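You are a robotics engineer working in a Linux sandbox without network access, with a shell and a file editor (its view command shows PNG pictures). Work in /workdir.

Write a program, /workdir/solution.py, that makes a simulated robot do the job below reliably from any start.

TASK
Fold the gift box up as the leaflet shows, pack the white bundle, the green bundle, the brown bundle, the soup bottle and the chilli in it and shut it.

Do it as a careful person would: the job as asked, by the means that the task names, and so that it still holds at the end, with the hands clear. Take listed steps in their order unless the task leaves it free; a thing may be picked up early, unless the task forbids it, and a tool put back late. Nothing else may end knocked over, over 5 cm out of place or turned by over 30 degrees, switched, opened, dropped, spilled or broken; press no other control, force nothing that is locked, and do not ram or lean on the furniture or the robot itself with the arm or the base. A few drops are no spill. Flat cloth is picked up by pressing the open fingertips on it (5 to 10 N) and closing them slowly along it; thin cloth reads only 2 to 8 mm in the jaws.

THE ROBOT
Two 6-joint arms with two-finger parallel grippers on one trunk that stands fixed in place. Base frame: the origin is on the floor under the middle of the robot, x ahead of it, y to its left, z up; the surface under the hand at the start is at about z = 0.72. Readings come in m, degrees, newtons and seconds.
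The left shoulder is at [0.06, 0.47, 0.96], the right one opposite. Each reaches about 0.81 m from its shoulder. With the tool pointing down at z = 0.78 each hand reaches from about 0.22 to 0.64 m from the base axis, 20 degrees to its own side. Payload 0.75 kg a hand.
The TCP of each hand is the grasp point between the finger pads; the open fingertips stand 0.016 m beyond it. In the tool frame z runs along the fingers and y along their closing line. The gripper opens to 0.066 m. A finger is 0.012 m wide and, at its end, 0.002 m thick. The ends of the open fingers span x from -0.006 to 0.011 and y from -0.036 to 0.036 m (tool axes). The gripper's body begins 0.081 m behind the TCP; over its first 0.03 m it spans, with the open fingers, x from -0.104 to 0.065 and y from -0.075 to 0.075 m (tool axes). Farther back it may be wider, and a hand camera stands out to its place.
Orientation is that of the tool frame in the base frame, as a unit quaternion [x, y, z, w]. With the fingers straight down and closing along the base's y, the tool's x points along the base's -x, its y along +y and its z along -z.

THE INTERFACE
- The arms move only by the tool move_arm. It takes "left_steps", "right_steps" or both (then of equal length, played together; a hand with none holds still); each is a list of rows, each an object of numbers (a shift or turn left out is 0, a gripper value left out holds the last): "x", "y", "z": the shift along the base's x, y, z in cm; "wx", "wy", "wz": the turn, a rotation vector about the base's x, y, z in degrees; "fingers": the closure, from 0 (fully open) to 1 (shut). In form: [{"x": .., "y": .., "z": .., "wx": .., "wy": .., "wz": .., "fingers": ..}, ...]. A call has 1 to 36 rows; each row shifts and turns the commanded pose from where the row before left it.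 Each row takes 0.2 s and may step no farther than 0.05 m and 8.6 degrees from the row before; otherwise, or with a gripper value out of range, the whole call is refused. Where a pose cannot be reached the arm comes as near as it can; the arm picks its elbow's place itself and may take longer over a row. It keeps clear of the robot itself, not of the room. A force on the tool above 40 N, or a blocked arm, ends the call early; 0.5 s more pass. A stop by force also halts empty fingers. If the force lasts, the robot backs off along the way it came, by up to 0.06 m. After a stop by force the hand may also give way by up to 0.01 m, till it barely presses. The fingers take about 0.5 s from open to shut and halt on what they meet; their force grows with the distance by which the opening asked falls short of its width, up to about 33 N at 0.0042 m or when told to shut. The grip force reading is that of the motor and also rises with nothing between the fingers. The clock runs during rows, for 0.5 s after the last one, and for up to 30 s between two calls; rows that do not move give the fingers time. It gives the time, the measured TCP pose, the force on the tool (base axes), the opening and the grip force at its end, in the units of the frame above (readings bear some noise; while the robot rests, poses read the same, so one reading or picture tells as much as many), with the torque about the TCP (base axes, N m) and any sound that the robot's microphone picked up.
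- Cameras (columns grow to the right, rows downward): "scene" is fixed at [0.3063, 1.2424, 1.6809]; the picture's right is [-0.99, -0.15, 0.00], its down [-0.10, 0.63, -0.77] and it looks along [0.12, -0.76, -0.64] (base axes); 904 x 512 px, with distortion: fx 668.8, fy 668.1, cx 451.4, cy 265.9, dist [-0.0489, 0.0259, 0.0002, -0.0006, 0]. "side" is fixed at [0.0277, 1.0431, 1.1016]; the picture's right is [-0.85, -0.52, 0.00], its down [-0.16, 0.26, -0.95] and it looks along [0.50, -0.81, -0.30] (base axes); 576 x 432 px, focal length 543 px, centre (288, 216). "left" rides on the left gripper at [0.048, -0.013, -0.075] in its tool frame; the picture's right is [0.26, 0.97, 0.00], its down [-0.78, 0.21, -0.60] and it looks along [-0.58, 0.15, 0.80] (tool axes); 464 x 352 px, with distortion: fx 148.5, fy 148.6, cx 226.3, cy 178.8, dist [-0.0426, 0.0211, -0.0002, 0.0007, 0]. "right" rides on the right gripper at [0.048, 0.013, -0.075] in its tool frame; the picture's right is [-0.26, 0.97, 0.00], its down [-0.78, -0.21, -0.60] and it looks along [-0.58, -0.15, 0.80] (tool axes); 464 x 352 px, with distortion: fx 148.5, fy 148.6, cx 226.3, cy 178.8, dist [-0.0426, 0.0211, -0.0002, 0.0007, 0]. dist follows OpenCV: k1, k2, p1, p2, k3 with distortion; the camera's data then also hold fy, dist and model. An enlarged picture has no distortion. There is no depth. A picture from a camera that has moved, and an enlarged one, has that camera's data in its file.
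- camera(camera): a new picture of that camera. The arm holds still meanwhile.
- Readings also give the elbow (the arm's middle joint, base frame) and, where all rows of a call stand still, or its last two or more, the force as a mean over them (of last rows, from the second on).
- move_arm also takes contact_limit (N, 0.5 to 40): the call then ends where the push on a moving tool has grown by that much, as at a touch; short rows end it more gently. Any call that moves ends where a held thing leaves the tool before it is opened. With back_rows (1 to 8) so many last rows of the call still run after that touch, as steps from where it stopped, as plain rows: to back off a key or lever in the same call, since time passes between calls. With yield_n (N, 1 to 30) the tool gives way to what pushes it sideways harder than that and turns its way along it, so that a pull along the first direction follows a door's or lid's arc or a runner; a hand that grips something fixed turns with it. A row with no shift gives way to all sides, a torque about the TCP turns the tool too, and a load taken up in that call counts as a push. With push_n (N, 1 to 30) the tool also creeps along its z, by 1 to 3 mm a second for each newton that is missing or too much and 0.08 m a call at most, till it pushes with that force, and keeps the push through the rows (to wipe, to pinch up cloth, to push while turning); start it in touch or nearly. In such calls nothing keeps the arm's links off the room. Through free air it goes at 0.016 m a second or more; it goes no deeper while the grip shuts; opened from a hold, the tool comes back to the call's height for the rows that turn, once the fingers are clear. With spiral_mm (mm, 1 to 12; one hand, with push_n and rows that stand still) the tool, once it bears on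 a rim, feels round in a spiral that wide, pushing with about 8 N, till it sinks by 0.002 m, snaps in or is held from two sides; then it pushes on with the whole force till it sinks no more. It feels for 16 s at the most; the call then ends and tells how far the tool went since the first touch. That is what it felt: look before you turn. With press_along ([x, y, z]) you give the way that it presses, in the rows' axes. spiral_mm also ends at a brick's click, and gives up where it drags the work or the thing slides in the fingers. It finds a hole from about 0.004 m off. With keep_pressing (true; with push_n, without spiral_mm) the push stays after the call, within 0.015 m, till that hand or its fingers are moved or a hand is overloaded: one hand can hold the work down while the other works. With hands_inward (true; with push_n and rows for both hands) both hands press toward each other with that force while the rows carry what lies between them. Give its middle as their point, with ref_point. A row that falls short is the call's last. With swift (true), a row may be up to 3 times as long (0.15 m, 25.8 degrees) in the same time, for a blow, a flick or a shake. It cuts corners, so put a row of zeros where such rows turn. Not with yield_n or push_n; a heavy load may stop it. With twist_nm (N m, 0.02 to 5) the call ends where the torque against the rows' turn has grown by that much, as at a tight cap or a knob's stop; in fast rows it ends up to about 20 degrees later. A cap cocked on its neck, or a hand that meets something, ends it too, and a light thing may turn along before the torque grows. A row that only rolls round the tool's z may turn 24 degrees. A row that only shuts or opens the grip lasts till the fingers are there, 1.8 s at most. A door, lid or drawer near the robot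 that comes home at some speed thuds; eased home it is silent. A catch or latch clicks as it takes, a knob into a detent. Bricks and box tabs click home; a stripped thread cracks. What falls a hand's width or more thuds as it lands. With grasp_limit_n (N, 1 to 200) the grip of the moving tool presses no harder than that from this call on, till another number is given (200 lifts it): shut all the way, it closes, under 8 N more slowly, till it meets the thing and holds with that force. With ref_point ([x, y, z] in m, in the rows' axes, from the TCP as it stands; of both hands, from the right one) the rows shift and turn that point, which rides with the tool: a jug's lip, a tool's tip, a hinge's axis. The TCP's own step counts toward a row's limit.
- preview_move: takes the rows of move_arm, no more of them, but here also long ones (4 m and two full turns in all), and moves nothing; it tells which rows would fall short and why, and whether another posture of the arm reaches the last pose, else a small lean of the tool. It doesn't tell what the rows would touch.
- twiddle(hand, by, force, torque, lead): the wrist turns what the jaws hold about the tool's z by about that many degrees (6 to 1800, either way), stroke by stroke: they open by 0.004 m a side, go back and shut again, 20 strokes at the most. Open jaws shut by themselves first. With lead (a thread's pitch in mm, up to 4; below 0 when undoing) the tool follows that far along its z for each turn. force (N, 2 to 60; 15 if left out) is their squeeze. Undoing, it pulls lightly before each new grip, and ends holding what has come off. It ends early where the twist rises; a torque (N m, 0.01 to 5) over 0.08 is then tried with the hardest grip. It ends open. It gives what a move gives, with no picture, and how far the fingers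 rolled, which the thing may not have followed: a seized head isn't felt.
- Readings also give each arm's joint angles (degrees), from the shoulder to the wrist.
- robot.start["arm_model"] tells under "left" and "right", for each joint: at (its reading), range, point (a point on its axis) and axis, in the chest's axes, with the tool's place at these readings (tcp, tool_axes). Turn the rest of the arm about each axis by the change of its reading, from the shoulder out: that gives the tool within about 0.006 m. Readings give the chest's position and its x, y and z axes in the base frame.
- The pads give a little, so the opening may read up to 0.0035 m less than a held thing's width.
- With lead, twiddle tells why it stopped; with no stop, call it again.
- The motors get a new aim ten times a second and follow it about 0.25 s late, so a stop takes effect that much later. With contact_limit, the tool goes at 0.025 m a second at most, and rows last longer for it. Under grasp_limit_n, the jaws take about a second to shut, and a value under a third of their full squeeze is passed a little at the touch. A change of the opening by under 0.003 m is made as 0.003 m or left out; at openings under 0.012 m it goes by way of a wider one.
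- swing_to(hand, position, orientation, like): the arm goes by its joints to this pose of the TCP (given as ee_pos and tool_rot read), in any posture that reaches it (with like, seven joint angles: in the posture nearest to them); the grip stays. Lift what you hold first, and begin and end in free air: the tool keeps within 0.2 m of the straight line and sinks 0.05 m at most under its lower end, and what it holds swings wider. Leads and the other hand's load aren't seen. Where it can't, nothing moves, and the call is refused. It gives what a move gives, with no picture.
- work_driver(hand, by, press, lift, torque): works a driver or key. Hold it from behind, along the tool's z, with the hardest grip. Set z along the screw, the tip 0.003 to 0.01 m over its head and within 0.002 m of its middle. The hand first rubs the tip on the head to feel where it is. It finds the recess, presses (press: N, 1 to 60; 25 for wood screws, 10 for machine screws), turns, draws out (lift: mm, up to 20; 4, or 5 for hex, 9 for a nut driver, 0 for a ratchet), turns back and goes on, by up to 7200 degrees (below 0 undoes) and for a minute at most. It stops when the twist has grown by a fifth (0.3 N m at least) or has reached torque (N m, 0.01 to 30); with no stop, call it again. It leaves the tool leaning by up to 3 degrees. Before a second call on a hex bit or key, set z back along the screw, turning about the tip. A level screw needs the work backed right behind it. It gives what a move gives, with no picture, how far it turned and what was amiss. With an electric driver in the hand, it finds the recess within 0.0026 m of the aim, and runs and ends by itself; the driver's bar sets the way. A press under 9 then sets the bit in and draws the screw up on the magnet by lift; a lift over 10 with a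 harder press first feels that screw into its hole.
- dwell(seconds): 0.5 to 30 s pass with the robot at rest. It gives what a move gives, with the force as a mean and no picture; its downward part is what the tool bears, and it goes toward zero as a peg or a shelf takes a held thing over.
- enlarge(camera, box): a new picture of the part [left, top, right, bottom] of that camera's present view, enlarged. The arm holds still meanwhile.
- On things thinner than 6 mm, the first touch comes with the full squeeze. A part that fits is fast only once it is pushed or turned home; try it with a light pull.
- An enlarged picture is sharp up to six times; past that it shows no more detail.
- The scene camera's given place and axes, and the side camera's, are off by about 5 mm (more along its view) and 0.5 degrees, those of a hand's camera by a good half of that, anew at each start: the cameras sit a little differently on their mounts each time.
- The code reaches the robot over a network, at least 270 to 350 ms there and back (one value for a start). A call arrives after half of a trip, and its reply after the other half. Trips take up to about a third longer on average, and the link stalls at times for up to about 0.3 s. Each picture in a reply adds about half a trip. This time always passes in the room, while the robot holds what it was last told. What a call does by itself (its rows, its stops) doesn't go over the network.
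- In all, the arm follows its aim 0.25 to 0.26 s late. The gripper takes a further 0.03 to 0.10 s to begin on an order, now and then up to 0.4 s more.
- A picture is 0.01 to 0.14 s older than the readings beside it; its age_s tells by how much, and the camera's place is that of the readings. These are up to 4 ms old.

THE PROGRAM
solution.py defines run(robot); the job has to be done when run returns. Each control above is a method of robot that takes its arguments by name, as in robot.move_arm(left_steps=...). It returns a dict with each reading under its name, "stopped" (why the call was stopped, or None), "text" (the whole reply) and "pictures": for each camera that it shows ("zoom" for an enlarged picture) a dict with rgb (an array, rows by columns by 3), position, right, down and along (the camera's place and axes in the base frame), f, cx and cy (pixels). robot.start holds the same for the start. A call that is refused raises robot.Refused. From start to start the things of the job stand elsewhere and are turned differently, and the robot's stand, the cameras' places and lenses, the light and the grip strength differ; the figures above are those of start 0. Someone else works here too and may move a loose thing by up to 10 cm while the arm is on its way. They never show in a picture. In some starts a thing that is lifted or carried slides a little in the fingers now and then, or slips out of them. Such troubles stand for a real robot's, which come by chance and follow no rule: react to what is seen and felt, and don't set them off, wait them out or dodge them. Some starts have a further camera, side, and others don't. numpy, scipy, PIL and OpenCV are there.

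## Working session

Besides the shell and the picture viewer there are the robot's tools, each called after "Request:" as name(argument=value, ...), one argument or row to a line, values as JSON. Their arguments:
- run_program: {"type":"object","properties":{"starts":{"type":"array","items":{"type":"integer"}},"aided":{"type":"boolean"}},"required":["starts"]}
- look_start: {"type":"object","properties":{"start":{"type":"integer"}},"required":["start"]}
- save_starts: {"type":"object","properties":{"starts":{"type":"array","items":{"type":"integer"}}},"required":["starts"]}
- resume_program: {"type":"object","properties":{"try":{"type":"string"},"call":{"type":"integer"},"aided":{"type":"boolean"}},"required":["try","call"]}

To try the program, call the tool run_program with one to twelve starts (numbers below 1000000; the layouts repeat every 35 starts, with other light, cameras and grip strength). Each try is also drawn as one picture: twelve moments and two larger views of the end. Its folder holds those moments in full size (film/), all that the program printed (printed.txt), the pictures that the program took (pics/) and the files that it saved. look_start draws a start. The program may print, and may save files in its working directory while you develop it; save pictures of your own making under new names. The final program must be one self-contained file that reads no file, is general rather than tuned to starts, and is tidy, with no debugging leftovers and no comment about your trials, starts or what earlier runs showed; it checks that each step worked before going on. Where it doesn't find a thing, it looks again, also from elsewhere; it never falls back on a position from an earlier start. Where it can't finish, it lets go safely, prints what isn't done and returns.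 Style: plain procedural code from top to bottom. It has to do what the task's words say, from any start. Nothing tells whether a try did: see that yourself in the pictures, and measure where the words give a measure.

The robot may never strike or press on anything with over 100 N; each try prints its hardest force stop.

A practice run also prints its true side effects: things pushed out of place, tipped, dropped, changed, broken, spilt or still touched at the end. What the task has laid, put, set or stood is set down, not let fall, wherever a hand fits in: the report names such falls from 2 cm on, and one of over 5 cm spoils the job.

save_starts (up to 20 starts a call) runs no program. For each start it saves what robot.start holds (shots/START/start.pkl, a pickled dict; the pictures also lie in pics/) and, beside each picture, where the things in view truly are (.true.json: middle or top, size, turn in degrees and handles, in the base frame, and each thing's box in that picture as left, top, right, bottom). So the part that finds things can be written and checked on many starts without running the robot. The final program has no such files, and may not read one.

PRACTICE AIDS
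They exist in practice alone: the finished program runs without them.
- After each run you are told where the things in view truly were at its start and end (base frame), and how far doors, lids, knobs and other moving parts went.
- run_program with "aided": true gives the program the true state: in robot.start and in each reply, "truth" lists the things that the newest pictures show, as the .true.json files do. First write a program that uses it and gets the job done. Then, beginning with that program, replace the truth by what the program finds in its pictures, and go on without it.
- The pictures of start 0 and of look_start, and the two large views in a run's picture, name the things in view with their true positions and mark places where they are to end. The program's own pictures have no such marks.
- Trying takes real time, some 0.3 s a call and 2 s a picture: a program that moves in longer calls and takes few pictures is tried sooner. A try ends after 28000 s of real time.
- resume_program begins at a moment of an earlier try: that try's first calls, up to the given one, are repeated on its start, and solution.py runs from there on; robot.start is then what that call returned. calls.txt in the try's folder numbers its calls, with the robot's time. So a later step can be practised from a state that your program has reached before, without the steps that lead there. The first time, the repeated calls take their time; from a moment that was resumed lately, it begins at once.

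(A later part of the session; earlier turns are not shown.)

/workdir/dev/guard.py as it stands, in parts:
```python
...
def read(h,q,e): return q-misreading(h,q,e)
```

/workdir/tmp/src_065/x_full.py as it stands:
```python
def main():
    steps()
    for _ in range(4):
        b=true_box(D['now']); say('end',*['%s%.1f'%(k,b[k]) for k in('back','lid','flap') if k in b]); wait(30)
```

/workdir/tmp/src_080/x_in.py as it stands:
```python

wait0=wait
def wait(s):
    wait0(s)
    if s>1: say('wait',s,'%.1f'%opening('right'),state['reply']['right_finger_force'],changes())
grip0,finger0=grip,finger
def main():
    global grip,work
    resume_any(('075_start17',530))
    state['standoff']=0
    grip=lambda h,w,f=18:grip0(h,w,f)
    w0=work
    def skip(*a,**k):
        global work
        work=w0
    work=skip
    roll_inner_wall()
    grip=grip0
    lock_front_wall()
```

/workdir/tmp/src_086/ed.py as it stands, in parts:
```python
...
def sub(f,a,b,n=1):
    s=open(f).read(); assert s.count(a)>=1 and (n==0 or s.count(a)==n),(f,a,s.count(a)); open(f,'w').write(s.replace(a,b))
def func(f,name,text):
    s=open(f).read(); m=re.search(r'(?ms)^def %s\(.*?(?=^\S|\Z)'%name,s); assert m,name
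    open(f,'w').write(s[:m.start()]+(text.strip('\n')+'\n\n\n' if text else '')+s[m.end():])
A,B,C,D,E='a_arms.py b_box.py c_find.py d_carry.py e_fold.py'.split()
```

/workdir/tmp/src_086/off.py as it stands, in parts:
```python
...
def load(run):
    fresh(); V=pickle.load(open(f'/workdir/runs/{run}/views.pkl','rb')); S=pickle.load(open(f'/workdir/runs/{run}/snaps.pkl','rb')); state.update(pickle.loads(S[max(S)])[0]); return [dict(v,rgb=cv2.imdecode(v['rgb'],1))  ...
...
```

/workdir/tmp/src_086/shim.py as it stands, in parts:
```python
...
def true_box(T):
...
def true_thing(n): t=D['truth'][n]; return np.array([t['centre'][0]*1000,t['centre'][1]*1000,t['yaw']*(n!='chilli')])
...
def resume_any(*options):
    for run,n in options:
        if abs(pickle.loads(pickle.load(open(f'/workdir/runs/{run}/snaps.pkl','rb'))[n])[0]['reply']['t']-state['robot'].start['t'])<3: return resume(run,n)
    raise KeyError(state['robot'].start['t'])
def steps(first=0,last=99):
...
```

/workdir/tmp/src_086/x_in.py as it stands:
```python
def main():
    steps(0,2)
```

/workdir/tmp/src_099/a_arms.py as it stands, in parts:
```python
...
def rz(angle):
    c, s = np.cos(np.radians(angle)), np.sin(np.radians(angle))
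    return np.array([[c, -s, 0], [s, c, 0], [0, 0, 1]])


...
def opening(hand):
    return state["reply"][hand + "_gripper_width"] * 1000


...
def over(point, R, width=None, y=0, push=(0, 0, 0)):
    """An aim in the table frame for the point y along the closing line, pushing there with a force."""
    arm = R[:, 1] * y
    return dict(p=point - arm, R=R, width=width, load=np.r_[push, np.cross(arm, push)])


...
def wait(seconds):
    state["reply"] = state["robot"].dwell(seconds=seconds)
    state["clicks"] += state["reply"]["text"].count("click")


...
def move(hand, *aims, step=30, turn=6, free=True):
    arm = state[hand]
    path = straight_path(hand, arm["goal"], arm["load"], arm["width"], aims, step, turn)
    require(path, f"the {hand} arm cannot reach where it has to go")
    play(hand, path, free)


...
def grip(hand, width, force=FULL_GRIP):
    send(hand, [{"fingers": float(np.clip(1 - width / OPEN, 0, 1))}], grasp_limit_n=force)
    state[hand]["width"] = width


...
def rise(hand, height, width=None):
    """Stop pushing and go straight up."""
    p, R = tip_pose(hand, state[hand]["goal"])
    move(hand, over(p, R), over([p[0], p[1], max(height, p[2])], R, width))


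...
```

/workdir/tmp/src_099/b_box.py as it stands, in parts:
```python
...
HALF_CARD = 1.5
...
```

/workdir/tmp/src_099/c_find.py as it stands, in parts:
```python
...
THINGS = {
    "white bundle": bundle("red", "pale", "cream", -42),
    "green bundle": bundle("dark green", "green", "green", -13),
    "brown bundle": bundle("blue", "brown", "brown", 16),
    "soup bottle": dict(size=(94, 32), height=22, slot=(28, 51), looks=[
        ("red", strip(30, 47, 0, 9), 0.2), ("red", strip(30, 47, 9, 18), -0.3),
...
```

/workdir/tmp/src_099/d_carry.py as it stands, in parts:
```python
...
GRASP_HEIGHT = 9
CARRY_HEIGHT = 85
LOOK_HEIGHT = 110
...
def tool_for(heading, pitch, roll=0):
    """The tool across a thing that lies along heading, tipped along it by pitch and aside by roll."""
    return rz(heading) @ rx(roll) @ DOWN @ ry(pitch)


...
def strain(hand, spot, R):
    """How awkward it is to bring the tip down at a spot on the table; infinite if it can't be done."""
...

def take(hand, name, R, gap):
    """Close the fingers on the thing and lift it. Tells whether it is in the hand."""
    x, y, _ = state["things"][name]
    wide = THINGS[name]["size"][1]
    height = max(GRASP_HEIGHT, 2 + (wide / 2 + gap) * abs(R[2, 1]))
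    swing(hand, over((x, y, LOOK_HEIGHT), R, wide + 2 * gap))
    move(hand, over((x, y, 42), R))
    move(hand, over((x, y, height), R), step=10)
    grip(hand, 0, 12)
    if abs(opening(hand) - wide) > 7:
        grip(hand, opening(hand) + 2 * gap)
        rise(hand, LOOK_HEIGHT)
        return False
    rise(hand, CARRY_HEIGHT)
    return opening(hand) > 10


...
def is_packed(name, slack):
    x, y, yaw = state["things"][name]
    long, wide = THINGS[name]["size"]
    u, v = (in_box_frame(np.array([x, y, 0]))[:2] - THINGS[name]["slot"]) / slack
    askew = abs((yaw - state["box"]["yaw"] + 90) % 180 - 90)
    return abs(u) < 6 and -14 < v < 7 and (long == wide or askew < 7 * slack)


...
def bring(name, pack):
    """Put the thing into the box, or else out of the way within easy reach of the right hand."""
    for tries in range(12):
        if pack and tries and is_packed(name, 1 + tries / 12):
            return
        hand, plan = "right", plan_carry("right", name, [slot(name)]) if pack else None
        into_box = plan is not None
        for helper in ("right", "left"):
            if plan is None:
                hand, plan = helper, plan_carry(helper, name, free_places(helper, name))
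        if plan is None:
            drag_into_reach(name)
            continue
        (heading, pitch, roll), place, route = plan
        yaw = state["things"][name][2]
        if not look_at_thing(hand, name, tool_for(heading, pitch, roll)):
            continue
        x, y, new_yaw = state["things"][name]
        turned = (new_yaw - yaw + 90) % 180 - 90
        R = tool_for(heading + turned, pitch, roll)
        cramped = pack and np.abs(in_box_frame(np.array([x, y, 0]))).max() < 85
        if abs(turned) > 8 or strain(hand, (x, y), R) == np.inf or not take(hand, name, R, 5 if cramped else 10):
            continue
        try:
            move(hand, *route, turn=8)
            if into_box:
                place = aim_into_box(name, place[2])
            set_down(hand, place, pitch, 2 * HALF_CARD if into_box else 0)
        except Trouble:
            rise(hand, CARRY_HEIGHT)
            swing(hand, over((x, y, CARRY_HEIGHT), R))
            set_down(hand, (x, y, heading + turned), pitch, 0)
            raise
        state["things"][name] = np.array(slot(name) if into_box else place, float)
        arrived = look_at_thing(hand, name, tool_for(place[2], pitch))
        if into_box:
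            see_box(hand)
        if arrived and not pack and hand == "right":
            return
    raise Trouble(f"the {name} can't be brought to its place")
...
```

View /workdir/tmp/slip26041b.png

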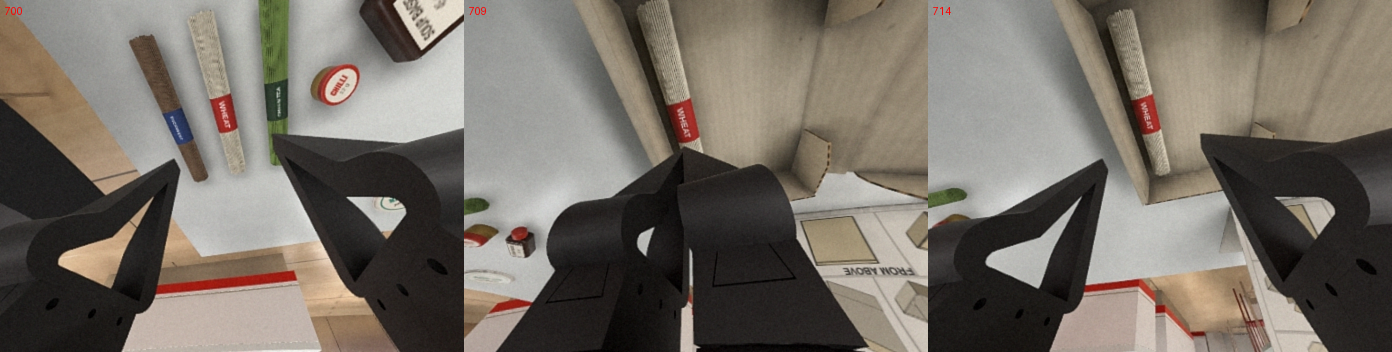

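```bash
cd /workdir && grep -l "left the tool" -r runs/*/out.txt runs/*/printed.txt 2>/dev/null | head -30; echo; grep -h "left the tool" -r runs/*/out.txt runs/*/printed.txt 2>/dev/null | cut -c1-220 | head -30; echo; cat src/shim.py; ls src; grep -n "^THINGS" -A 16 src/c_find.py
```

```text
runs/030_start9/out.txt
runs/031_start9/out.txt
runs/033_start9/out.txt
runs/048_start6/out.txt
runs/049_start10/out.txt
runs/069_start10/out.txt
runs/069_start15/out.txt
runs/069_start37/out.txt
runs/069_start39/out.txt
runs/073_start15/out.txt
runs/074_start15/out.txt
runs/075_start15/out.txt
runs/075_start3/out.txt
runs/075_start36/out.txt
runs/075_start41/out.txt
runs/075_start43/out.txt
runs/075_start46/out.txt
runs/075_start47/out.txt
runs/075_start49/out.txt
runs/077_start17/out.txt
runs/078_start15/out.txt
runs/080_start45/out.txt
runs/080_start50/out.txt
runs/080_start54/out.txt
runs/080_start70/out.txt
runs/080_start72/out.txt
runs/080_start75/out.txt
runs/080_start76/out.txt
runs/086_start10144/out.txt
runs/086_start11160/out.txt

   ! ['stopped in row 4 (right hand): the held thing left the tool; the commanded pose is now the measured one']
   ! ['stopped in row 4 (right hand): the held thing left the tool; the commanded pose is now the measured one']
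   ! ['stopped in row 8 (right hand): the held thing left the tool; the commanded pose is now the measured one']
   ! ['stopped in row 8 (right hand): the held thing left the tool; the commanded pose is now the measured one']
   ! ['stopped in row 1 (right hand): the held thing left the tool; the commanded pose is now the measured one']
135 ! ['stopped in row 1 (right hand): the held thing left the tool; the commanded pose is now the measured one']
486 ! ['stopped in row 13 (right hand): the held thing left the tool; the commanded pose is now the measured one']
160 ! ['stopped in row 12 (right hand): the held thing left the tool; the commanded pose is now the measured one']
564 ! ['stopped in row 1 (right hand): the held thing left the tool; the commanded pose is now the measured one']
580 ! ['stopped in row 1 (right hand): the held thing left the tool; the commanded pose is now the measured one']
576 ! ['stopped in row 5 (right hand): the held thing left the tool; the commanded pose is now the measured one']
564 ! ['stopped in row 6 (right hand): the held thing left the tool; the commanded pose is now the measured one']
564 ! ['stopped in row 6 (right hand): the held thing left the tool; the commanded pose is now the measured one']
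578 ! ['stopped in row 6 (right hand): the held thing left the tool; the commanded pose is now the measured one']
508 ! ['stopped in row 6 (right hand): the held thing left the tool; the commanded pose is now the measured one']
523 ! ['stopped in row 6 (right hand): the held thing left the tool; the commanded pose is now the measured one']
704 ! ['stopped in row 10 (right hand): the held thing left the tool; the commanded pose is now the measured one']
667 ! ['stopped in row 6 (right hand): the held thing left the tool; the commanded pose is now the measured one']
514 ! ['stopped in row 7 (right hand): the held thing left the tool; the commanded pose is now the measured one']
534 ! ['stopped in row 1 (right hand): the held thing left the tool; the commanded pose is now the measured one']
477 ! ['stopped in row 7 (right hand): the held thing left the tool; the commanded pose is now the measured one']
497 ! ['stopped in row 7 (right hand): the held thing left the tool; the commanded pose is now the measured one']
532 ! ['stopped in row 8 (right hand): the held thing left the tool; the commanded pose is now the measured one']
560 ! ['stopped in row 8 (right hand): the held thing left the tool; the commanded pose is now the measured one']
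562 ! ['stopped in row 8 (right hand): the held thing left the tool; the commanded pose is now the measured one']
498 ! ['stopped in row 8 (right hand): the held thing left the tool; the commanded pose is now the measured one']
606 ! ['stopped in row 8 (right hand): the held thing left the tool; the commanded pose is now the measured one']
519 ! ['stopped in row 8 (right hand): the held thing left the tool; the commanded pose is now the measured one']
549 ! ['stopped in row 8 (right hand): the held thing left the tool; the commanded pose is now the measured one']
514 ! ['stopped in row 8 (right hand): the held thing left the tool; the commanded pose is now the measured one']



# ===== development shim (not part of the final program)
import pickle, traceback, sys, time
np.set_printoptions(suppress=True, linewidth=200, precision=1)
D = dict(n=0, truth={}, now={}, last=[], views=[], snaps={}, off=np.zeros(3), cheat=(), dry=False, t0=time.time())
TRUE = {'front':'front wall','top':'wall top','inner':'inner wall','back':'back wall','flap':'lid flap','far wing':'right lid wing','near wing':'left lid wing'}
SHORT = {n:''.join(w[0] for w in n.split()).upper() if ' ' in n else n[:2].title() for n in PANELS}
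def say(*a):
    with open('out.txt','a') as f: print(*a,file=f)
def true_box(T):
    if 'gift box' not in T: return {}
    c=np.array(T['gift box']['centre'])*1000; b=dict(x=c[0],y=c[1],yaw=T['gift box']['yaw'])
    for n in list(PANELS)[1:]:
        t=T.get('gift box '+TRUE.get(n,n.replace('far','right').replace('near','left')))
        if t: b[n]=t['now']
    if 'gift box lid' in T and 'back' not in b:
        p=(np.array(T['gift box lid']['pivot'])*1000-c)@rz(b['yaw']); a=np.degrees(np.arctan2(p[2],p[1]-81.5)); b['back']=a if a>2 else 0
    return b
def true_thing(n): t=D['truth'][n]; return np.array([t['centre'][0]*1000,t['centre'][1]*1000,t['yaw']*(n!='chilli')])
def snap(): D['snaps'][D['n']]=pickle.dumps(({k:v for k,v in state.items() if k!='robot'},{k:D[k] for k in('n','truth','off')}))
class Spy:
    def __init__(z,r): z.r=r; z.Refused=r.Refused; z.start=z.note(r.start,0)
    def note(z,r,k=1):
        D['n']+=k; r=dict(r)
        if 'truth' in r: D['now']={t['name']:t for t in r.pop('truth')}; D['truth'].update(D['now'])
        if 'left_ee_pos' in r and k:
            x=[l[:170] for l in r['text'].split('\n') if not l.startswith(('t:','left_','right_','chest','left joints','right joints','truth')) and 'stops so far' not in l]
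            if x and not r.get('pictures'): say(D['n'],'!',x)
        return r
    def __getattr__(z,n): return lambda **k:z.note(getattr(z.r,n)(**k))
def where():
    f=sys._getframe(2); c=[]
    while f and f.f_code.co_name!='run':
        if f.f_code.co_name not in('work','move','play','press','wrapped','hover','see_box','take_view'): c.append('%s:%d'%(f.f_code.co_name[:9],f.f_lineno-f.f_code.co_firstlineno))
        f=f.f_back
    return c[0] if c else ''
def changes():
    b=true_box(D['now']); a=['%s%d'%(SHORT[k],round(v)) for k,v in b.items() if k in SHORT and abs(v)>.7]
    if b: a.insert(0,'[%d,%d,%d,t%d]'%(b['x'],b['y'],b['yaw'],D['now']['gift box']['tilt']))
    new=[x for x in a if x not in D['last']]; key=lambda x:re.match(r'\D+',x.replace('-','')).group(); D['last']=[x for x in D['last'] if key(x) not in map(key,new)]+new
    return ' '.join(new)
def show(h):
    q=joints(h); p,R,J=forward(h,q); Jt=(J[:3]+np.cross(J[3:].T,R@TIP).T).T/STIFFNESS[:,None]
    F=(state[h]['load'][:3]-np.linalg.lstsq(Jt,np.radians(q-state[h]['goal']),rcond=None)[0])@box_frame()[0]; p=finger(h); g=in_box_frame(tip_pose(h,state[h]['goal'])[0])
    say(D['n'],where(),('%s(%.0f %.0f %.1f) e(%.0f %.0f %.0f) f(%.0f %.0f %.0f) w%.1f'%(h[0].upper(),*p,*(p-g),*F,opening(h))).replace('-0 ','0 ').replace('-0)','0)'),changes())
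def traced(f):
    def wrapped(h,*a,**k):
        try: return f(h,*a,**k)
        finally: show(h)
    return wrapped
work,grip=traced(work),traced(grip)
play0=play
def play(*a): play0(*a); snap()
take_view0=take_view
def take_view(h):
    v=take_view0(h); D['views'].append(dict(v,rgb=cv2.imencode('.jpg',v['rgb'],[cv2.IMWRITE_JPEG_QUALITY,98,cv2.IMWRITE_JPEG_SAMPLING_FACTOR,0x111111])[1],n=D['n'],tag=where(),prior=dict(state['box']),things=dict(state['things']),truth=dict(D['truth']),now=list(D['now']),width=opening(h),off=D['off'])); snap(); return v
fit_outline0=fit_outline
def fit_outline(*a): r=fit_outline0(*a); D['q']=r[2:]; return r
see_box0=see_box
def see_box(h,*a):
    if D['dry']: return take_view(h)
    prior=dict(state['box'])
    view=see_box0(h,*a)
    b,t=state['box'],true_box(D['now'])
    snap()
    if not t: return say(D['n'],where(),'see',h[0],'%d/%.2f'%D['q'],' '.join('%s%.0f'%(SHORT.get(k,k),v) for k,v in b.items() if k not in SHORT or abs(v-prior[k])>2)) or view
    e=np.array([b[k]-t[k] for k in('x','y','yaw')])-D['off']; bad=[k for k in b if k in SHORT and k in t and k not in state['fixed'] and abs(b[k]-t[k])>3]
    say(D['n'],where(),'see',h[0],'%d/%.2f'%D['q'],e,' '.join('%s%.0f/%.0f'%(SHORT[k],b[k],t[k]) for k in bad))
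    return view
match_thing0=match_thing
def match_thing(view,n,lifted=0):
    if D['dry']: return state['things'].get(n,true_thing(n)),np.ones(1)-lifted
    r,m=match_thing0(view,n,lifted); w=where()
    if n in D['now'] and (m.min()>0 or 'look' in w):
        e=r-true_thing(n)-D['off']; e[2]=(e[2]+90)%180-90; say(D['n'],w,'spot',n,e,'%.2f@%d'%(m.min(),m.argmin()))
    elif 'look' in w: say(D['n'],w,'spot',n,r,'%.2f@%d'%(m.min(),m.argmin()))
    return r,m
solve_errors0=solve_errors
def solve_errors(rounds):
    r=solve_errors0(rounds); t=true_box(D['truth']); b=state['box']
    if t: D['off']=np.array([b['x']-t['x'],b['y']-t['y'],0])
    say(D['n'],'cal %.1f'%r,[sum(s['hand']==h for s in rounds[-1]) for h in HANDS],np.array(list(b.values())),D['off'],*[state[h]['errors'][10:13] for h in HANDS]); return r
plan_carry0=plan_carry
def plan_carry(h,n,p):
    r=plan_carry0(h,n,p)
    if r: say(D['n'],'plan',h,n,state['things'][n].round(),np.round(r[0]),np.round(r[1]))
    return r
def resume(run,n):
    a,b=pickle.loads(pickle.load(open(f'/workdir/runs/{run}/snaps.pkl','rb'))[n]); state.update(fixed={},loose=()); state.update(a); D.update(b)
def resume_any(*options):
    for run,n in options:
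        if abs(pickle.loads(pickle.load(open(f'/workdir/runs/{run}/snaps.pkl','rb'))[n])[0]['reply']['t']-state['robot'].start['t'])<3: return resume(run,n)
    raise KeyError(state['robot'].start['t'])
def steps(first=0,last=99):
    for s in STEPS[first:last]:
        def logged():
            say('==',s.__name__,D['n'],'t%.0f'%state['reply']['t']); snap()
            try: s()
            except Exception as e:
                say('TROUBLE',D['n'],repr(e)[:200],' '.join('%s:%d'%(f.name,f.lineno) for f in traceback.extract_tb(e.__traceback__)[1:] if f.name not in('wrapped','require')),changes()); raise
        assert any(attempt(logged) for _ in range(D.get('tries',3)))


def run(robot):
    robot=Spy(robot)
    if 'left_ee_pos' in robot.start: begin(robot)
    state['robot']=robot
    try: main()
    except Exception as e:
        say('FAIL',D['n'],repr(e)[:300],' '.join('%s:%d'%(f.name,f.lineno) for f in traceback.extract_tb(e.__traceback__)[2:]),changes())
    else: say('DONE',D['n'],'t%.0f'%state['reply']['t'],{SHORT.get(k,k):round(v) for k,v in true_box(D['now']).items()})
    finally:
        if not D['dry']: pickle.dump(D['views'],open('views.pkl','wb')); pickle.dump(D['snaps'],open('snaps.pkl','wb'))
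a_arms.py
b_box.py
c_find.py
d_carry.py
dry.py
e_fold.py
ed.py
marg.py
mk
off.py
shim.py
t1.py
t10.py
t11.py
t12.py
t13.py
t14.py
t15.py
t16.py
t17.py
t18.py
t19.py
t2.py
t20.py
t3.py
t4.py
t5.py
t6.py
t7.py
t8.py
t9.py
var.py
x_full.py
x_in.py
x_prev.py
x_rec.py
x_rec2.py
25:THINGS = {
26-    "white bundle": bundle("red", "pale", "cream", -42),
27-    "green bundle": bundle("dark green", "green", "green", -13),
28-    "brown bundle": bundle("blue", "brown", "brown", 16),
29-    "soup bottle": dict(size=(94, 32), height=22, slot=(28, 51), looks=[
30-        ("red", strip(30, 47, 0, 9), 0.2), ("red", strip(30, 47, 9, 18), -0.3),
31-        ("red", strip(52, 62, 0, 9), -0.3),
32-        ("dark", strip(16, 28, 0, 15), 0.25), ("dark", strip(-45, 16, 12, 16), 0.3),
33-        ("dark", strip(-47, -41, 0, 15), 0.15), ("dark", strip(-45, 28, 17, 22), -1),
34-        ("pale", strip(-40, 14, 0, 12), 0.55)]),
35-    "chilli": dict(size=(36, 36), height=26, slot=(-53, 51), looks=[
36-        ("red line", arc(0, 360, 15.5, 18.5), 0.6), ("pink", arc(0, 360, 15.5, 18.5), 0.3),
37-        ("pale", arc(0, 360, 9, 15), 0.7), ("red", arc(0, 360, 7, 14), -0.2),
38-        ("red line", arc(0, 360, 21, 26), -0.5),
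39-        *[("red line", arc(first, first + 105, 15.5, 19), 0.2) for first in range(0, 360, 45)]]),
40-}
41-SURVEY_STANDS = [(480, -300, 210, -90, 0, -30), (520, -180, 210, -45, 21, -21), (360, -120, 210, -90, 0, -30),
```

```bash
cd /workdir && python3 - <<'E'
import json
for n in (700,709,714,720,728):
    d=json.load(open(f"runs/099_start26041/pics/{n}_right.json"))
    print(n,{k:d[k] for k in d if k in ("position","along","age_s")})
E
cat src/mk; cat src/x_full.py | head -60
```

```text
700 {'position': [0.3803, -0.5098, 0.9249], 'along': [-0.2191, -0.4998, -0.838], 'age_s': 0.11}
709 {'position': [0.3584, -0.0962, 0.9024], 'along': [0.4948, -0.1954, -0.8468], 'age_s': 0.116}
714 {'position': [0.3597, -0.0956, 0.9277], 'along': [0.4954, -0.186, -0.8486], 'age_s': 0.109}
720 {'position': [0.4452, -0.5124, 0.9251], 'along': [-0.232, -0.4953, -0.8372], 'age_s': 0.101}
728 {'position': [0.3577, -0.0657, 0.9009], 'along': [0.4917, -0.1912, -0.8496], 'age_s': 0.121}
#!/bin/bash
cd /workdir/src; cat [a-e]_*.py ${1:+shim.py} "$@" > ../solution.py; python3 -m py_compile ../solution.py; date
def main():
    steps()
    wait(30)
```

```bash
cd /workdir && python3 - <<'E'
import glob,re
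takes=0
for f in sorted(glob.glob("runs/*/out.txt")):
    L=open(f).read().split("\n")
    takes+=sum(" take:" in l for l in L)
    for i,l in enumerate(L):
        if "left the tool" in l and any("take:" in x or "aim_into" in x for x in L[max(0,i-3):i]):
            print(f)
            for x in L[max(0,i-4):i+3]: print("   ",x[:170])
print("takes",takes)
E
python3 - <<'E'
import glob,re,collections,numpy as np
W=collections.defaultdict(list)
for f in sorted(glob.glob("/workdir/runs/0[789]*/out.txt")):
    name=None
    for l in open(f):
        m=re.search(r"plan \w+ (\w+ bundle|soup bottle|chilli)",l)
        if m: name=m.group(1)
        m=re.search(r"take:\d+ [LR]\(\S+ \S+ (\S+)\).* w(\S+)",l)
        if m and name: W[name].append((float(m.group(1)),float(m.group(2))))
for k,v in W.items():
    v=np.array(v); print(k,len(v),"z",np.percentile(v[:,0],[0,5,50,95,100]).round(1),"w",np.percentile(v[:,1],[0,5,50,95,100]).round(1))
E
grep -n "def bundle" -A 8 src/c_find.py
```

```text
runs/069_start10/out.txt
    150 look_at_t:7 spot brown bundle [ 3.  -2.1  0.5] 0.06@8
    150 plan right brown bundle [300. -86.  90.] [90.  0.  0.] [ 370. -430.  135.]
    154 look_at_t:7 spot brown bundle [-2.  -2.1  0.5] 0.30@8
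    158 take:8 R(-291 -301 8.1) e(1 1 -1) f(-1 -1 2) w22.6 
    160 ! ['stopped in row 12 (right hand): the held thing left the tool; the commanded pose is now the measured one']
    166 look_at_t:7 spot brown bundle [ 312.5 -325.   120. ] 0.23@4
    166 plan right brown bundle [ 312. -325.  120.] [300.   0.   0.] [ 370. -430.  315.]
runs/069_start39/out.txt
    561 look_at_t:7 spot white bundle [ 0.2 -1.7  0. ] 0.30@8
    565 take:8 R(88 -487 10.1) e(3 -1 1) f(0 0 -1) w22.7 FBE84
    574 aim_into_:2 see r 130/0.81 [ -0.5 -32.1  -0. ] FBE81/84 Fl72/55
    574 aim_into_:4 spot white bundle [-4.3  3.8  4.5] 0.05@8
    576 ! ['stopped in row 5 (right hand): the held thing left the tool; the commanded pose is now the measured one']
    578 set_down:6 R(1 -41 15.0) e(1 1 3) f(0 0 -3) w17.1 [394,-56,2,t0] Fl54 FS89 NBE84
    582 look_at_t:7 spot white bundle [ 0.2 -0.2 -1.5] 0.25@4
runs/075_start36/out.txt
    694 bring:36 see r 94/0.99 [ 1.6 -1.7  0.2] NBE81/85 FBE80/84
    694 plan right brown bundle [ 308. -558.  270.] [270.   0.   0.] [404. -55. 358.]
    698 look_at_t:7 spot brown bundle [ 5.5 -2.5  0.5] 0.30@8
    702 take:8 R(-78 -486 9.1) e(2 1 0) f(-1 -1 0) w22.4 
    704 ! ['stopped in row 10 (right hand): the held thing left the tool; the commanded pose is now the measured one']
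    707 aim_into_:2 see r 72/1.00 [-1.7 -1.2  0.4] NBE81/85 FBE80/84
    712 look_at_t:7 spot brown bundle [-158.5 -314.    57. ] -1.70@8
runs/094_start24011/out.txt
    95 look_at_t:7 spot green bundle [ 7.1 -2.6  0.5] 0.24@0
    95 plan right chilli [ 612. -190.    0.] [ 30 -20   0] [ 490 -550   90]
    98 look_at_t:7 spot chilli [0.4 0.4 0. ] 0.18@3
    102 take:8 R(5 -380 10.6) e(3 0 2) f(0 0 -1) w34.9 
    106 ! ['stopped in row 5 (right hand): the held thing left the tool; the commanded pose is now the measured one']
    108 set_down:6 R(-299 -610 25.3) e(6 -6 16) f(-1 1 -14) w6.1 
    112 look_at_t:7 spot chilli [ 5.4 -5.1  0. ] 0.17@3
takes 825
brown bundle 86 z [ 6.2  7.1  8.3  9.6 10.8] w [22.1 22.3 22.6 22.8 22.9]
green bundle 84 z [ 6.9  7.5  8.4 10.1 10.4] w [21.4 22.1 22.6 22.8 22.8]
white bundle 93 z [ 6.1  7.3  8.6  9.6 22.7] w [ 0.  22.4 22.6 22.8 22.8]
soup bottle 88 z [ 7.2  7.4  8.5 10.4 10.8] w [31.4 31.4 31.6 31.7 34.3]
chilli 80 z [ 6.6  7.5  8.8 10.7 11.4] w [33.8 33.9 34.7 35.  35. ]
15:def bundle(band, noodles, edge, v):
16-    looks = [(band, strip(-20, 20, 0, 12), 0.5), (band, strip(-20, 20, 12, 20), -1),
17-             (band, strip(20, 35, 0, 12), -0.5), (band, strip(-35, -20, 0, 12), -0.5),
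18-             (noodles, strip(20, 85, 0, 12), 0.45), (noodles, strip(-85, -20, 0, 12), 0.45),
19-             (edge, strip(-85, 85, 0, 12), 0), (edge, strip(-85, 85, 12, 17), -1)]
20-    return dict(size=(170, 24), height=16, slot=(0, v), looks=looks)
21-
22-
23-# Each thing, in the order of packing: its length and width, the height at which it is seen, its place
```

```bash
cd /workdir/src && cat x_in.py; cat ed.py; grep -H "== pack_things\|^DONE\|^FAIL" ../runs/09[0-8]*/out.txt | cut -c1-90
```

```text
def main():
    resume('094_start16002',455)
    def ears(): b=true_box(D['truth']); return np.array([b['far back ear'],b['near back ear'],b['far side'],b['near side'],b['x'],b['y'],b['yaw']])
    for u,v in [(-5,50),(-11,56),(1,56),(-15,50),(5,50)]:
        hold("left", (u, v), pointing(90, 6, 28), 0); say((u,v),ears()); rise('left',130)
    hold("left", (-10, 10), pointing(90, 0, 20), 0)
    say(attempt(lambda:twist_ear("right", "near front ear", -90)),ears()); show('left'); show('right')
    turn_front_ears_in(); say(ears()); rest('right')
    def trunk():
        swing('left',over((290,330,120),pointing(-90),56)); move('left',over((290,330,5),pointing(-90))); work('left',over((230,330,5),pointing(-90,-3,0)),step=3)
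    say(attempt(trunk)); show('left')
import re
def sub(f,a,b,n=1):
    s=open(f).read(); assert s.count(a)>=1 and (n==0 or s.count(a)==n),(f,a,s.count(a)); open(f,'w').write(s.replace(a,b))
def func(f,name,text):
    s=open(f).read(); m=re.search(r'(?ms)^def %s\(.*?(?=^\S|\Z)'%name,s); assert m,name
    open(f,'w').write(s[:m.start()]+(text.strip('\n')+'\n\n\n' if text else '')+s[m.end():])
A,B,C,D,E='a_arms.py b_box.py c_find.py d_carry.py e_fold.py'.split()
../runs/090_start10530/out.txt:FAIL 469 AssertionError() steps:1708 
../runs/090_start3265/out.txt:DONE 614 t1456 {'x': 383, 'y': -27, 'yaw': 0, 'Fr': 90, 'To'
../runs/091_start0/out.txt:DONE 211 t878 {'x': 428, 'y': 296, 'yaw': -25, 'Fr': 0, 'To': 0
../runs/092_start0/out.txt:DONE 214 t887 {'x': 428, 'y': 296, 'yaw': -25, 'Fr': 0, 'To': 0
../runs/094_start14030/out.txt:== pack_things 740 t1814
../runs/094_start14030/out.txt:DONE 908 t2196 {'x': 396, 'y': -84, 'yaw': 1, 'Fr': 90, 'To
../runs/094_start16002/out.txt:FAIL 700 AssertionError() steps:1714 [405,-160,3,t0] Fl46
../runs/094_start20018/out.txt:== pack_things 673 t1663
../runs/094_start20018/out.txt:== pack_things 708 t1741
../runs/094_start20018/out.txt:== pack_things 743 t1817
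../runs/094_start20018/out.txt:FAIL 975 AssertionError() steps:1714 [415,-14,-12,t0] Fr35 
../runs/094_start24011/out.txt:== pack_things 712 t1667
../runs/094_start24011/out.txt:DONE 888 t2052 {'x': 401, 'y': -72, 'yaw': 0, 'Fr': 90, 'To
../runs/095_start16002/out.txt:DONE 655 t1442 {'x': 388, 'y': 99, 'yaw': 2, 'Fr': 0, 'To':
../runs/096_start16002/out.txt:DONE 630 t1414 {'x': 389, 'y': -17, 'yaw': 1, 'Fr': 0, 'To'
../runs/097_start16002/out.txt:FAIL 555 Trouble("the near front ear can't be turned in") t
../runs/098_start16002/out.txt:DONE 574 t1429 {'x': 389, 'y': -24, 'yaw': 2, 'Fr': 0, 'To'
```

```bash
cd /workdir/src && sed -n '425,520p' e_fold.py
```

```text
        down = lower_lid(62, 2, force / 2)
        for lid in range(62, 81, 3):
            force = bend(bending(min(lid, felt_lid() + 5), flap, force))
            down = lower_lid(lid, down, force / 2)
            if felt_lid() < lid - 3.5:
                break
        else:
            work("right", at((0, -88, 68), R), step=4)
            move("right", at((0, -150, 120), R))
            return
    raise Trouble("the lid's flap does not pass the front wall")


def lid_is_down():
    """Whether, seen from the front, the lid's red print begins right behind the front wall."""
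    swing("right", at((0, -170, 170), pointing(90, 0, 10), OPEN))
    view = take_view("right")
    axes, origin = box_frame()
    band = origin + table_grid((-70, -58), (70, -52), 2, WALL_TOP) @ axes.T
    return sample(tones(view)["red"], project(view, band)).mean() > 0.3


def shut_lid():
    push_lid_over()
    tuck_flap()
    lower_lid(93, 4, 0)
    require(felt_lid() > 88, "the lid does not go down")
    rise("left", 120)
    rest("left")
    wait(10)
    require(lid_is_down(), "the lid does not stay down")
    rest("right")


# ----------------------------------------------------------------------------------------- the job

def let_go():
    """Stop pushing, open the fingers and take the hands away, the one that holds the box down last."""
    for hand in sorted(HANDS, key=lambda hand: length(state[hand]["load"][:3])):
        try:
            press(hand, 0)
            start_afresh(hand)
            grip(hand, min(OPEN, opening(hand) + 15))
            rise(hand, 130)
            rest(hand)
        except (Trouble, state["robot"].Refused) as trouble:
            print(f"The {hand} hand could not be taken away: {trouble}.")


def look_around():
    rest("right")
    calibrate(FAR_STANDS)


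def pack_things():
    for name in THINGS:
        if name not in state["packed"]:
            bring(name, pack=True)
            state["packed"].append(name)


# A step that goes wrong is begun again; it leaves out what is done already.
STEPS = [look_around, clear_table, measure_arms, pry_sides, raise_sides_and_back_ears, clear_table,
         turn_front_ears_in, fold_front_wall, raise_wings_and_flap, raise_lid, pack_things, shut_lid]


def begin(robot):
    state.clear()
    state.update(robot=robot, reply=robot.start, clicks=0, rounds=[], searches=0, standoff=0, things={},
                 packed=[], fixed=(), loose=(), box=dict(zip(POSE, SIDES_STATION)))
    for hand in HANDS:
        state[hand] = dict(errors=np.zeros(16), width=opening(hand))
        start_afresh(hand)


def attempt(step):
    """Tells whether the step worked."""
    try:
        step()
    except (Trouble, state["robot"].Refused) as trouble:
        print(f"Trouble: {trouble}.")
        let_go()
        return False
    return True


def run(robot):
    begin(robot)
    for number, step in enumerate(STEPS):
        if not any(attempt(step) for _ in range(3)):
            print("Not done: " + ", ".join(left.__name__.replace("_", " ") for left in STEPS[number:]))
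            return
    print("The box is folded, packed and shut.")
```

```bash
cd /workdir/src && python3 - <<'E'
from ed import *
sub(D,'''def take(hand, name, R, gap):''','''def still_holds(hand, name):
    held = opening(hand) > 10
    if not held:
        print(f"The {name} slipped from the fingers.")
    return held


def take(hand, name, R, gap):''')
sub(D,'''    rise(hand, CARRY_HEIGHT)
    return opening(hand) > 10
''','''    rise(hand, CARRY_HEIGHT)
    return still_holds(hand, name)
''')
func(D,'set_down','''
def set_down(hand, name, place, pitch, floor):
    """Lower the thing and let go of it. Tells whether it stayed in the hand till it was down."""
    x, y, heading = place
    R = tool_for(heading, pitch)
    move(hand, over((x, y, CARRY_HEIGHT), R), over((x, y, 45), R))
    held = still_holds(hand, name)
    if held:
        move(hand, over((x, y, floor + GRASP_HEIGHT), R), step=10)
        held = still_holds(hand, name)
    if held:
        grip(hand, opening(hand) + 7)
    rise(hand, LOOK_HEIGHT)
    return held
''')
sub(D,'''    """Put the thing into the box, or else out of the way within easy reach of the right hand."""
    for tries in range(12):
        if pack and tries and is_packed(name, 1 + tries / 12):
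''','''    """Put the thing into the box, or else out of the way within easy reach of the right hand.

    A thing that has slipped into the box is taken up again, if it can be, and set down anew.
    """
    laid = False
    for tries in range(12):
        if pack and (laid or tries > 5) and is_packed(name, 1 + tries / 12):
''')
sub(D,'''        if abs(turned) > 8 or strain(hand, (x, y), R) == np.inf or not take(hand, name, R, 5 if cramped else 10):
            continue
''','''        if abs(turned) > 8 or strain(hand, (x, y), R) == np.inf:
            continue
        laid = False
        if not take(hand, name, R, 5 if cramped else 10):
            continue
''')
sub(D,"            set_down(hand, place, pitch, 2 * HALF_CARD if into_box else 0)","            laid = set_down(hand, name, place, pitch, 2 * HALF_CARD if into_box else 0)")
sub(D,"set_down(hand, (x, y, heading + turned), pitch, 0)","set_down(hand, name, (x, y, heading + turned), pitch, 0)")
E
grep -n "set_down(" *.py | grep -v "^t[0-9]"
cat > x_relay.py <<'E'
def main():
    global set_down
    resume_any(('094_start14030',740),('094_start24011',712))
    first=set_down; done=set()
    def once(hand,name,*a):
        held=first(hand,name,*a)
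        if a[-1] and name not in done: done.add(name); return False
        return held
    set_down=once
    steps(10,11)
    b=true_box(D['truth'])
    for n in THINGS: say(n,(true_thing(n)-[b['x'],b['y'],b['yaw']])@rz(b['yaw']),D['truth'][n]['centre'][2])
    steps(11)
    wait(30)
E
./mk x_relay.py; sed -n '738,742p' ../runs/094_start14030/calls.txt; sed -n '710,714p' ../runs/094_start24011/calls.txt
```

```text
d_carry.py:168:def set_down(hand, name, place, pitch, floor):
d_carry.py:243:            laid = set_down(hand, name, place, pitch, 2 * HALF_CARD if into_box else 0)
d_carry.py:247:            set_down(hand, name, (x, y, heading + turned), pitch, 0)
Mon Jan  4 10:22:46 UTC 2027
738 1806.7 s move_arm
739 1811.2 s move_arm
740 1813.9 s move_arm
741 1819.2 s move_arm
742 1820.5 s dwell
710 1660.2 s move_arm
711 1664.6 s move_arm
712 1667.3 s move_arm
713 1674.3 s move_arm
714 1675.6 s dwell
```

Request:
resume_program(
  try="094_start24011",
  call=712,
  aided=true,
)

```text
start 24011: the program ran to its end; ended at 2195 s after 271 calls; force stops 0; side effects: none; picture: runs/100_start24011/film.png
truly, at the start (base frame, m): gift box middle [0.391, 0.119, 0.721], turned 34.0 degrees; white bundle middle [0.344, -0.133, 0.73], turned -35.0 degrees; gift box inside top [0.39, 0.12, 0.723], turned 34.0 degrees; green bundle middle [0.52, -0.347, 0.73], turned 162.0 degrees; brown bundle middle [0.357, -0.35, 0.73], turned -126.0 degrees; soup bottle middle [0.595, -0.113, 0.732], turned -170.0 degrees; chilli middle [0.611, -0.191, 0.733], turned -2.0 degrees; gift box left side middle [0.285, 0.047, 0.721], turned to 0.0 degrees (shut 90.0, open 0.0); gift box front wall middle [0.452, 0.03, 0.721], turned to -0.0 degrees (shut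 90.0, open 0.0); gift box left front ear middle [0.346, -0.042, 0.721], turned to -0.0 degrees (shut 90.0, open 0.0); gift box wall top middle [0.469, 0.005, 0.721], turned to -0.0 degrees (shut 90.0, open 0.0); gift box back wall middle [0.33, 0.208, 0.721], turned to -0.0 degrees (shut 90.0, open 0.0); gift box left back ear middle [0.225, 0.135, 0.721], turned to 0.0 degrees (shut 90.0, open 0.0); gift box inner wall middle [0.486, -0.019, 0.721], turned to -0.0 degrees (shut 90.0, open 0.0); gift box right side middle [0.497, 0.191, 0.721], turned to 0.0 degrees (shut 90.0, open 0.0); gift box right front ear middle [0.557, 0.102, 0.721], turned to -0.0 degrees (shut 90.0, open 0.0)
truly, at the end (base frame, m): gift box middle [0.404, -0.071, 0.721], turned 1.0 degrees; white bundle middle [0.404, -0.12, 0.733], turned 1.0 degrees; gift box inside top [0.404, -0.069, 0.723], turned 1.0 degrees; green bundle middle [0.404, -0.094, 0.733], turned -179.0 degrees; brown bundle middle [0.404, -0.059, 0.733], turned 0.0 degrees; soup bottle middle [0.432, -0.02, 0.735], turned -179.0 degrees; chilli middle [0.35, -0.019, 0.736], turned -4.0 degrees; gift box wall top middle [0.405, -0.15, 0.775], turned to 80.2 degrees (shut 90.0, open 0.0); gift box left front ear middle [0.333, -0.15, 0.748], turned to 89.6 degrees (shut 90.0, open 0.0); gift box front wall middle [0.405, -0.153, 0.748], turned to 89.5 degrees (shut 90.0, open 0.0); gift box inner wall middle [0.405, -0.146, 0.75], turned to 98.9 degrees (shut 90.0, open 0.0); gift box lid flap middle [0.405, -0.141, 0.751], turned to 87.0 degrees (shut 90.0, open 0.0); gift box right front ear middle [0.478, -0.149, 0.748], turned to 89.6 degrees (shut 90.0, open 0.0); gift box lid middle [0.404, -0.064, 0.774],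 turned to 92.8 degrees (shut 90.0, open 0.0); gift box left lid wing middle [0.308, -0.068, 0.753], turned to 91.2 degrees (shut 90.0, open 0.0); gift box left side middle [0.302, -0.072, 0.748], turned to 89.5 degrees (shut 90.0, open 0.0)
truly, parts that move: gift box left side turns from 90 (shut) to 0 (open) degrees: 0 at the start, 0 to 156.2 on the way, 89.5 at the end; gift box front wall turns from 90 (shut) to 0 (open) degrees: -0 at the start, -0.5 to 90.5 on the way, 89.5 at the end; gift box left front ear turns from 90 (shut) to 0 (open) degrees: -0 at the start, -63.3 to 156.4 on the way, 89.6 at the end; gift box wall top turns from 90 (shut) to 0 (open) degrees: -0 at the start, -1.6 to 98 on the way, 80.2 at the end; gift box back wall turns from 90 (shut) to 0 (open) degrees: -0 at the start, -1 to 90.5 on the way, 87.6 at the end; gift box left back ear turns from 90 (shut) to 0 (open) degrees: 0 at the start, -63.3 to 158.3 on the way, 89.5 at the end; gift box inner wall turns from 90 (shut) to 0 (open) degrees: -0 at the start, -0 to 109.5 on the way, 98.9 at the end; gift box right side turns from 90 (shut) to 0 (open) degrees: 0 at the start, 0 to 160.6 on the way, 89.4 at the end
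Trouble: the lid's wings did not go in.
```

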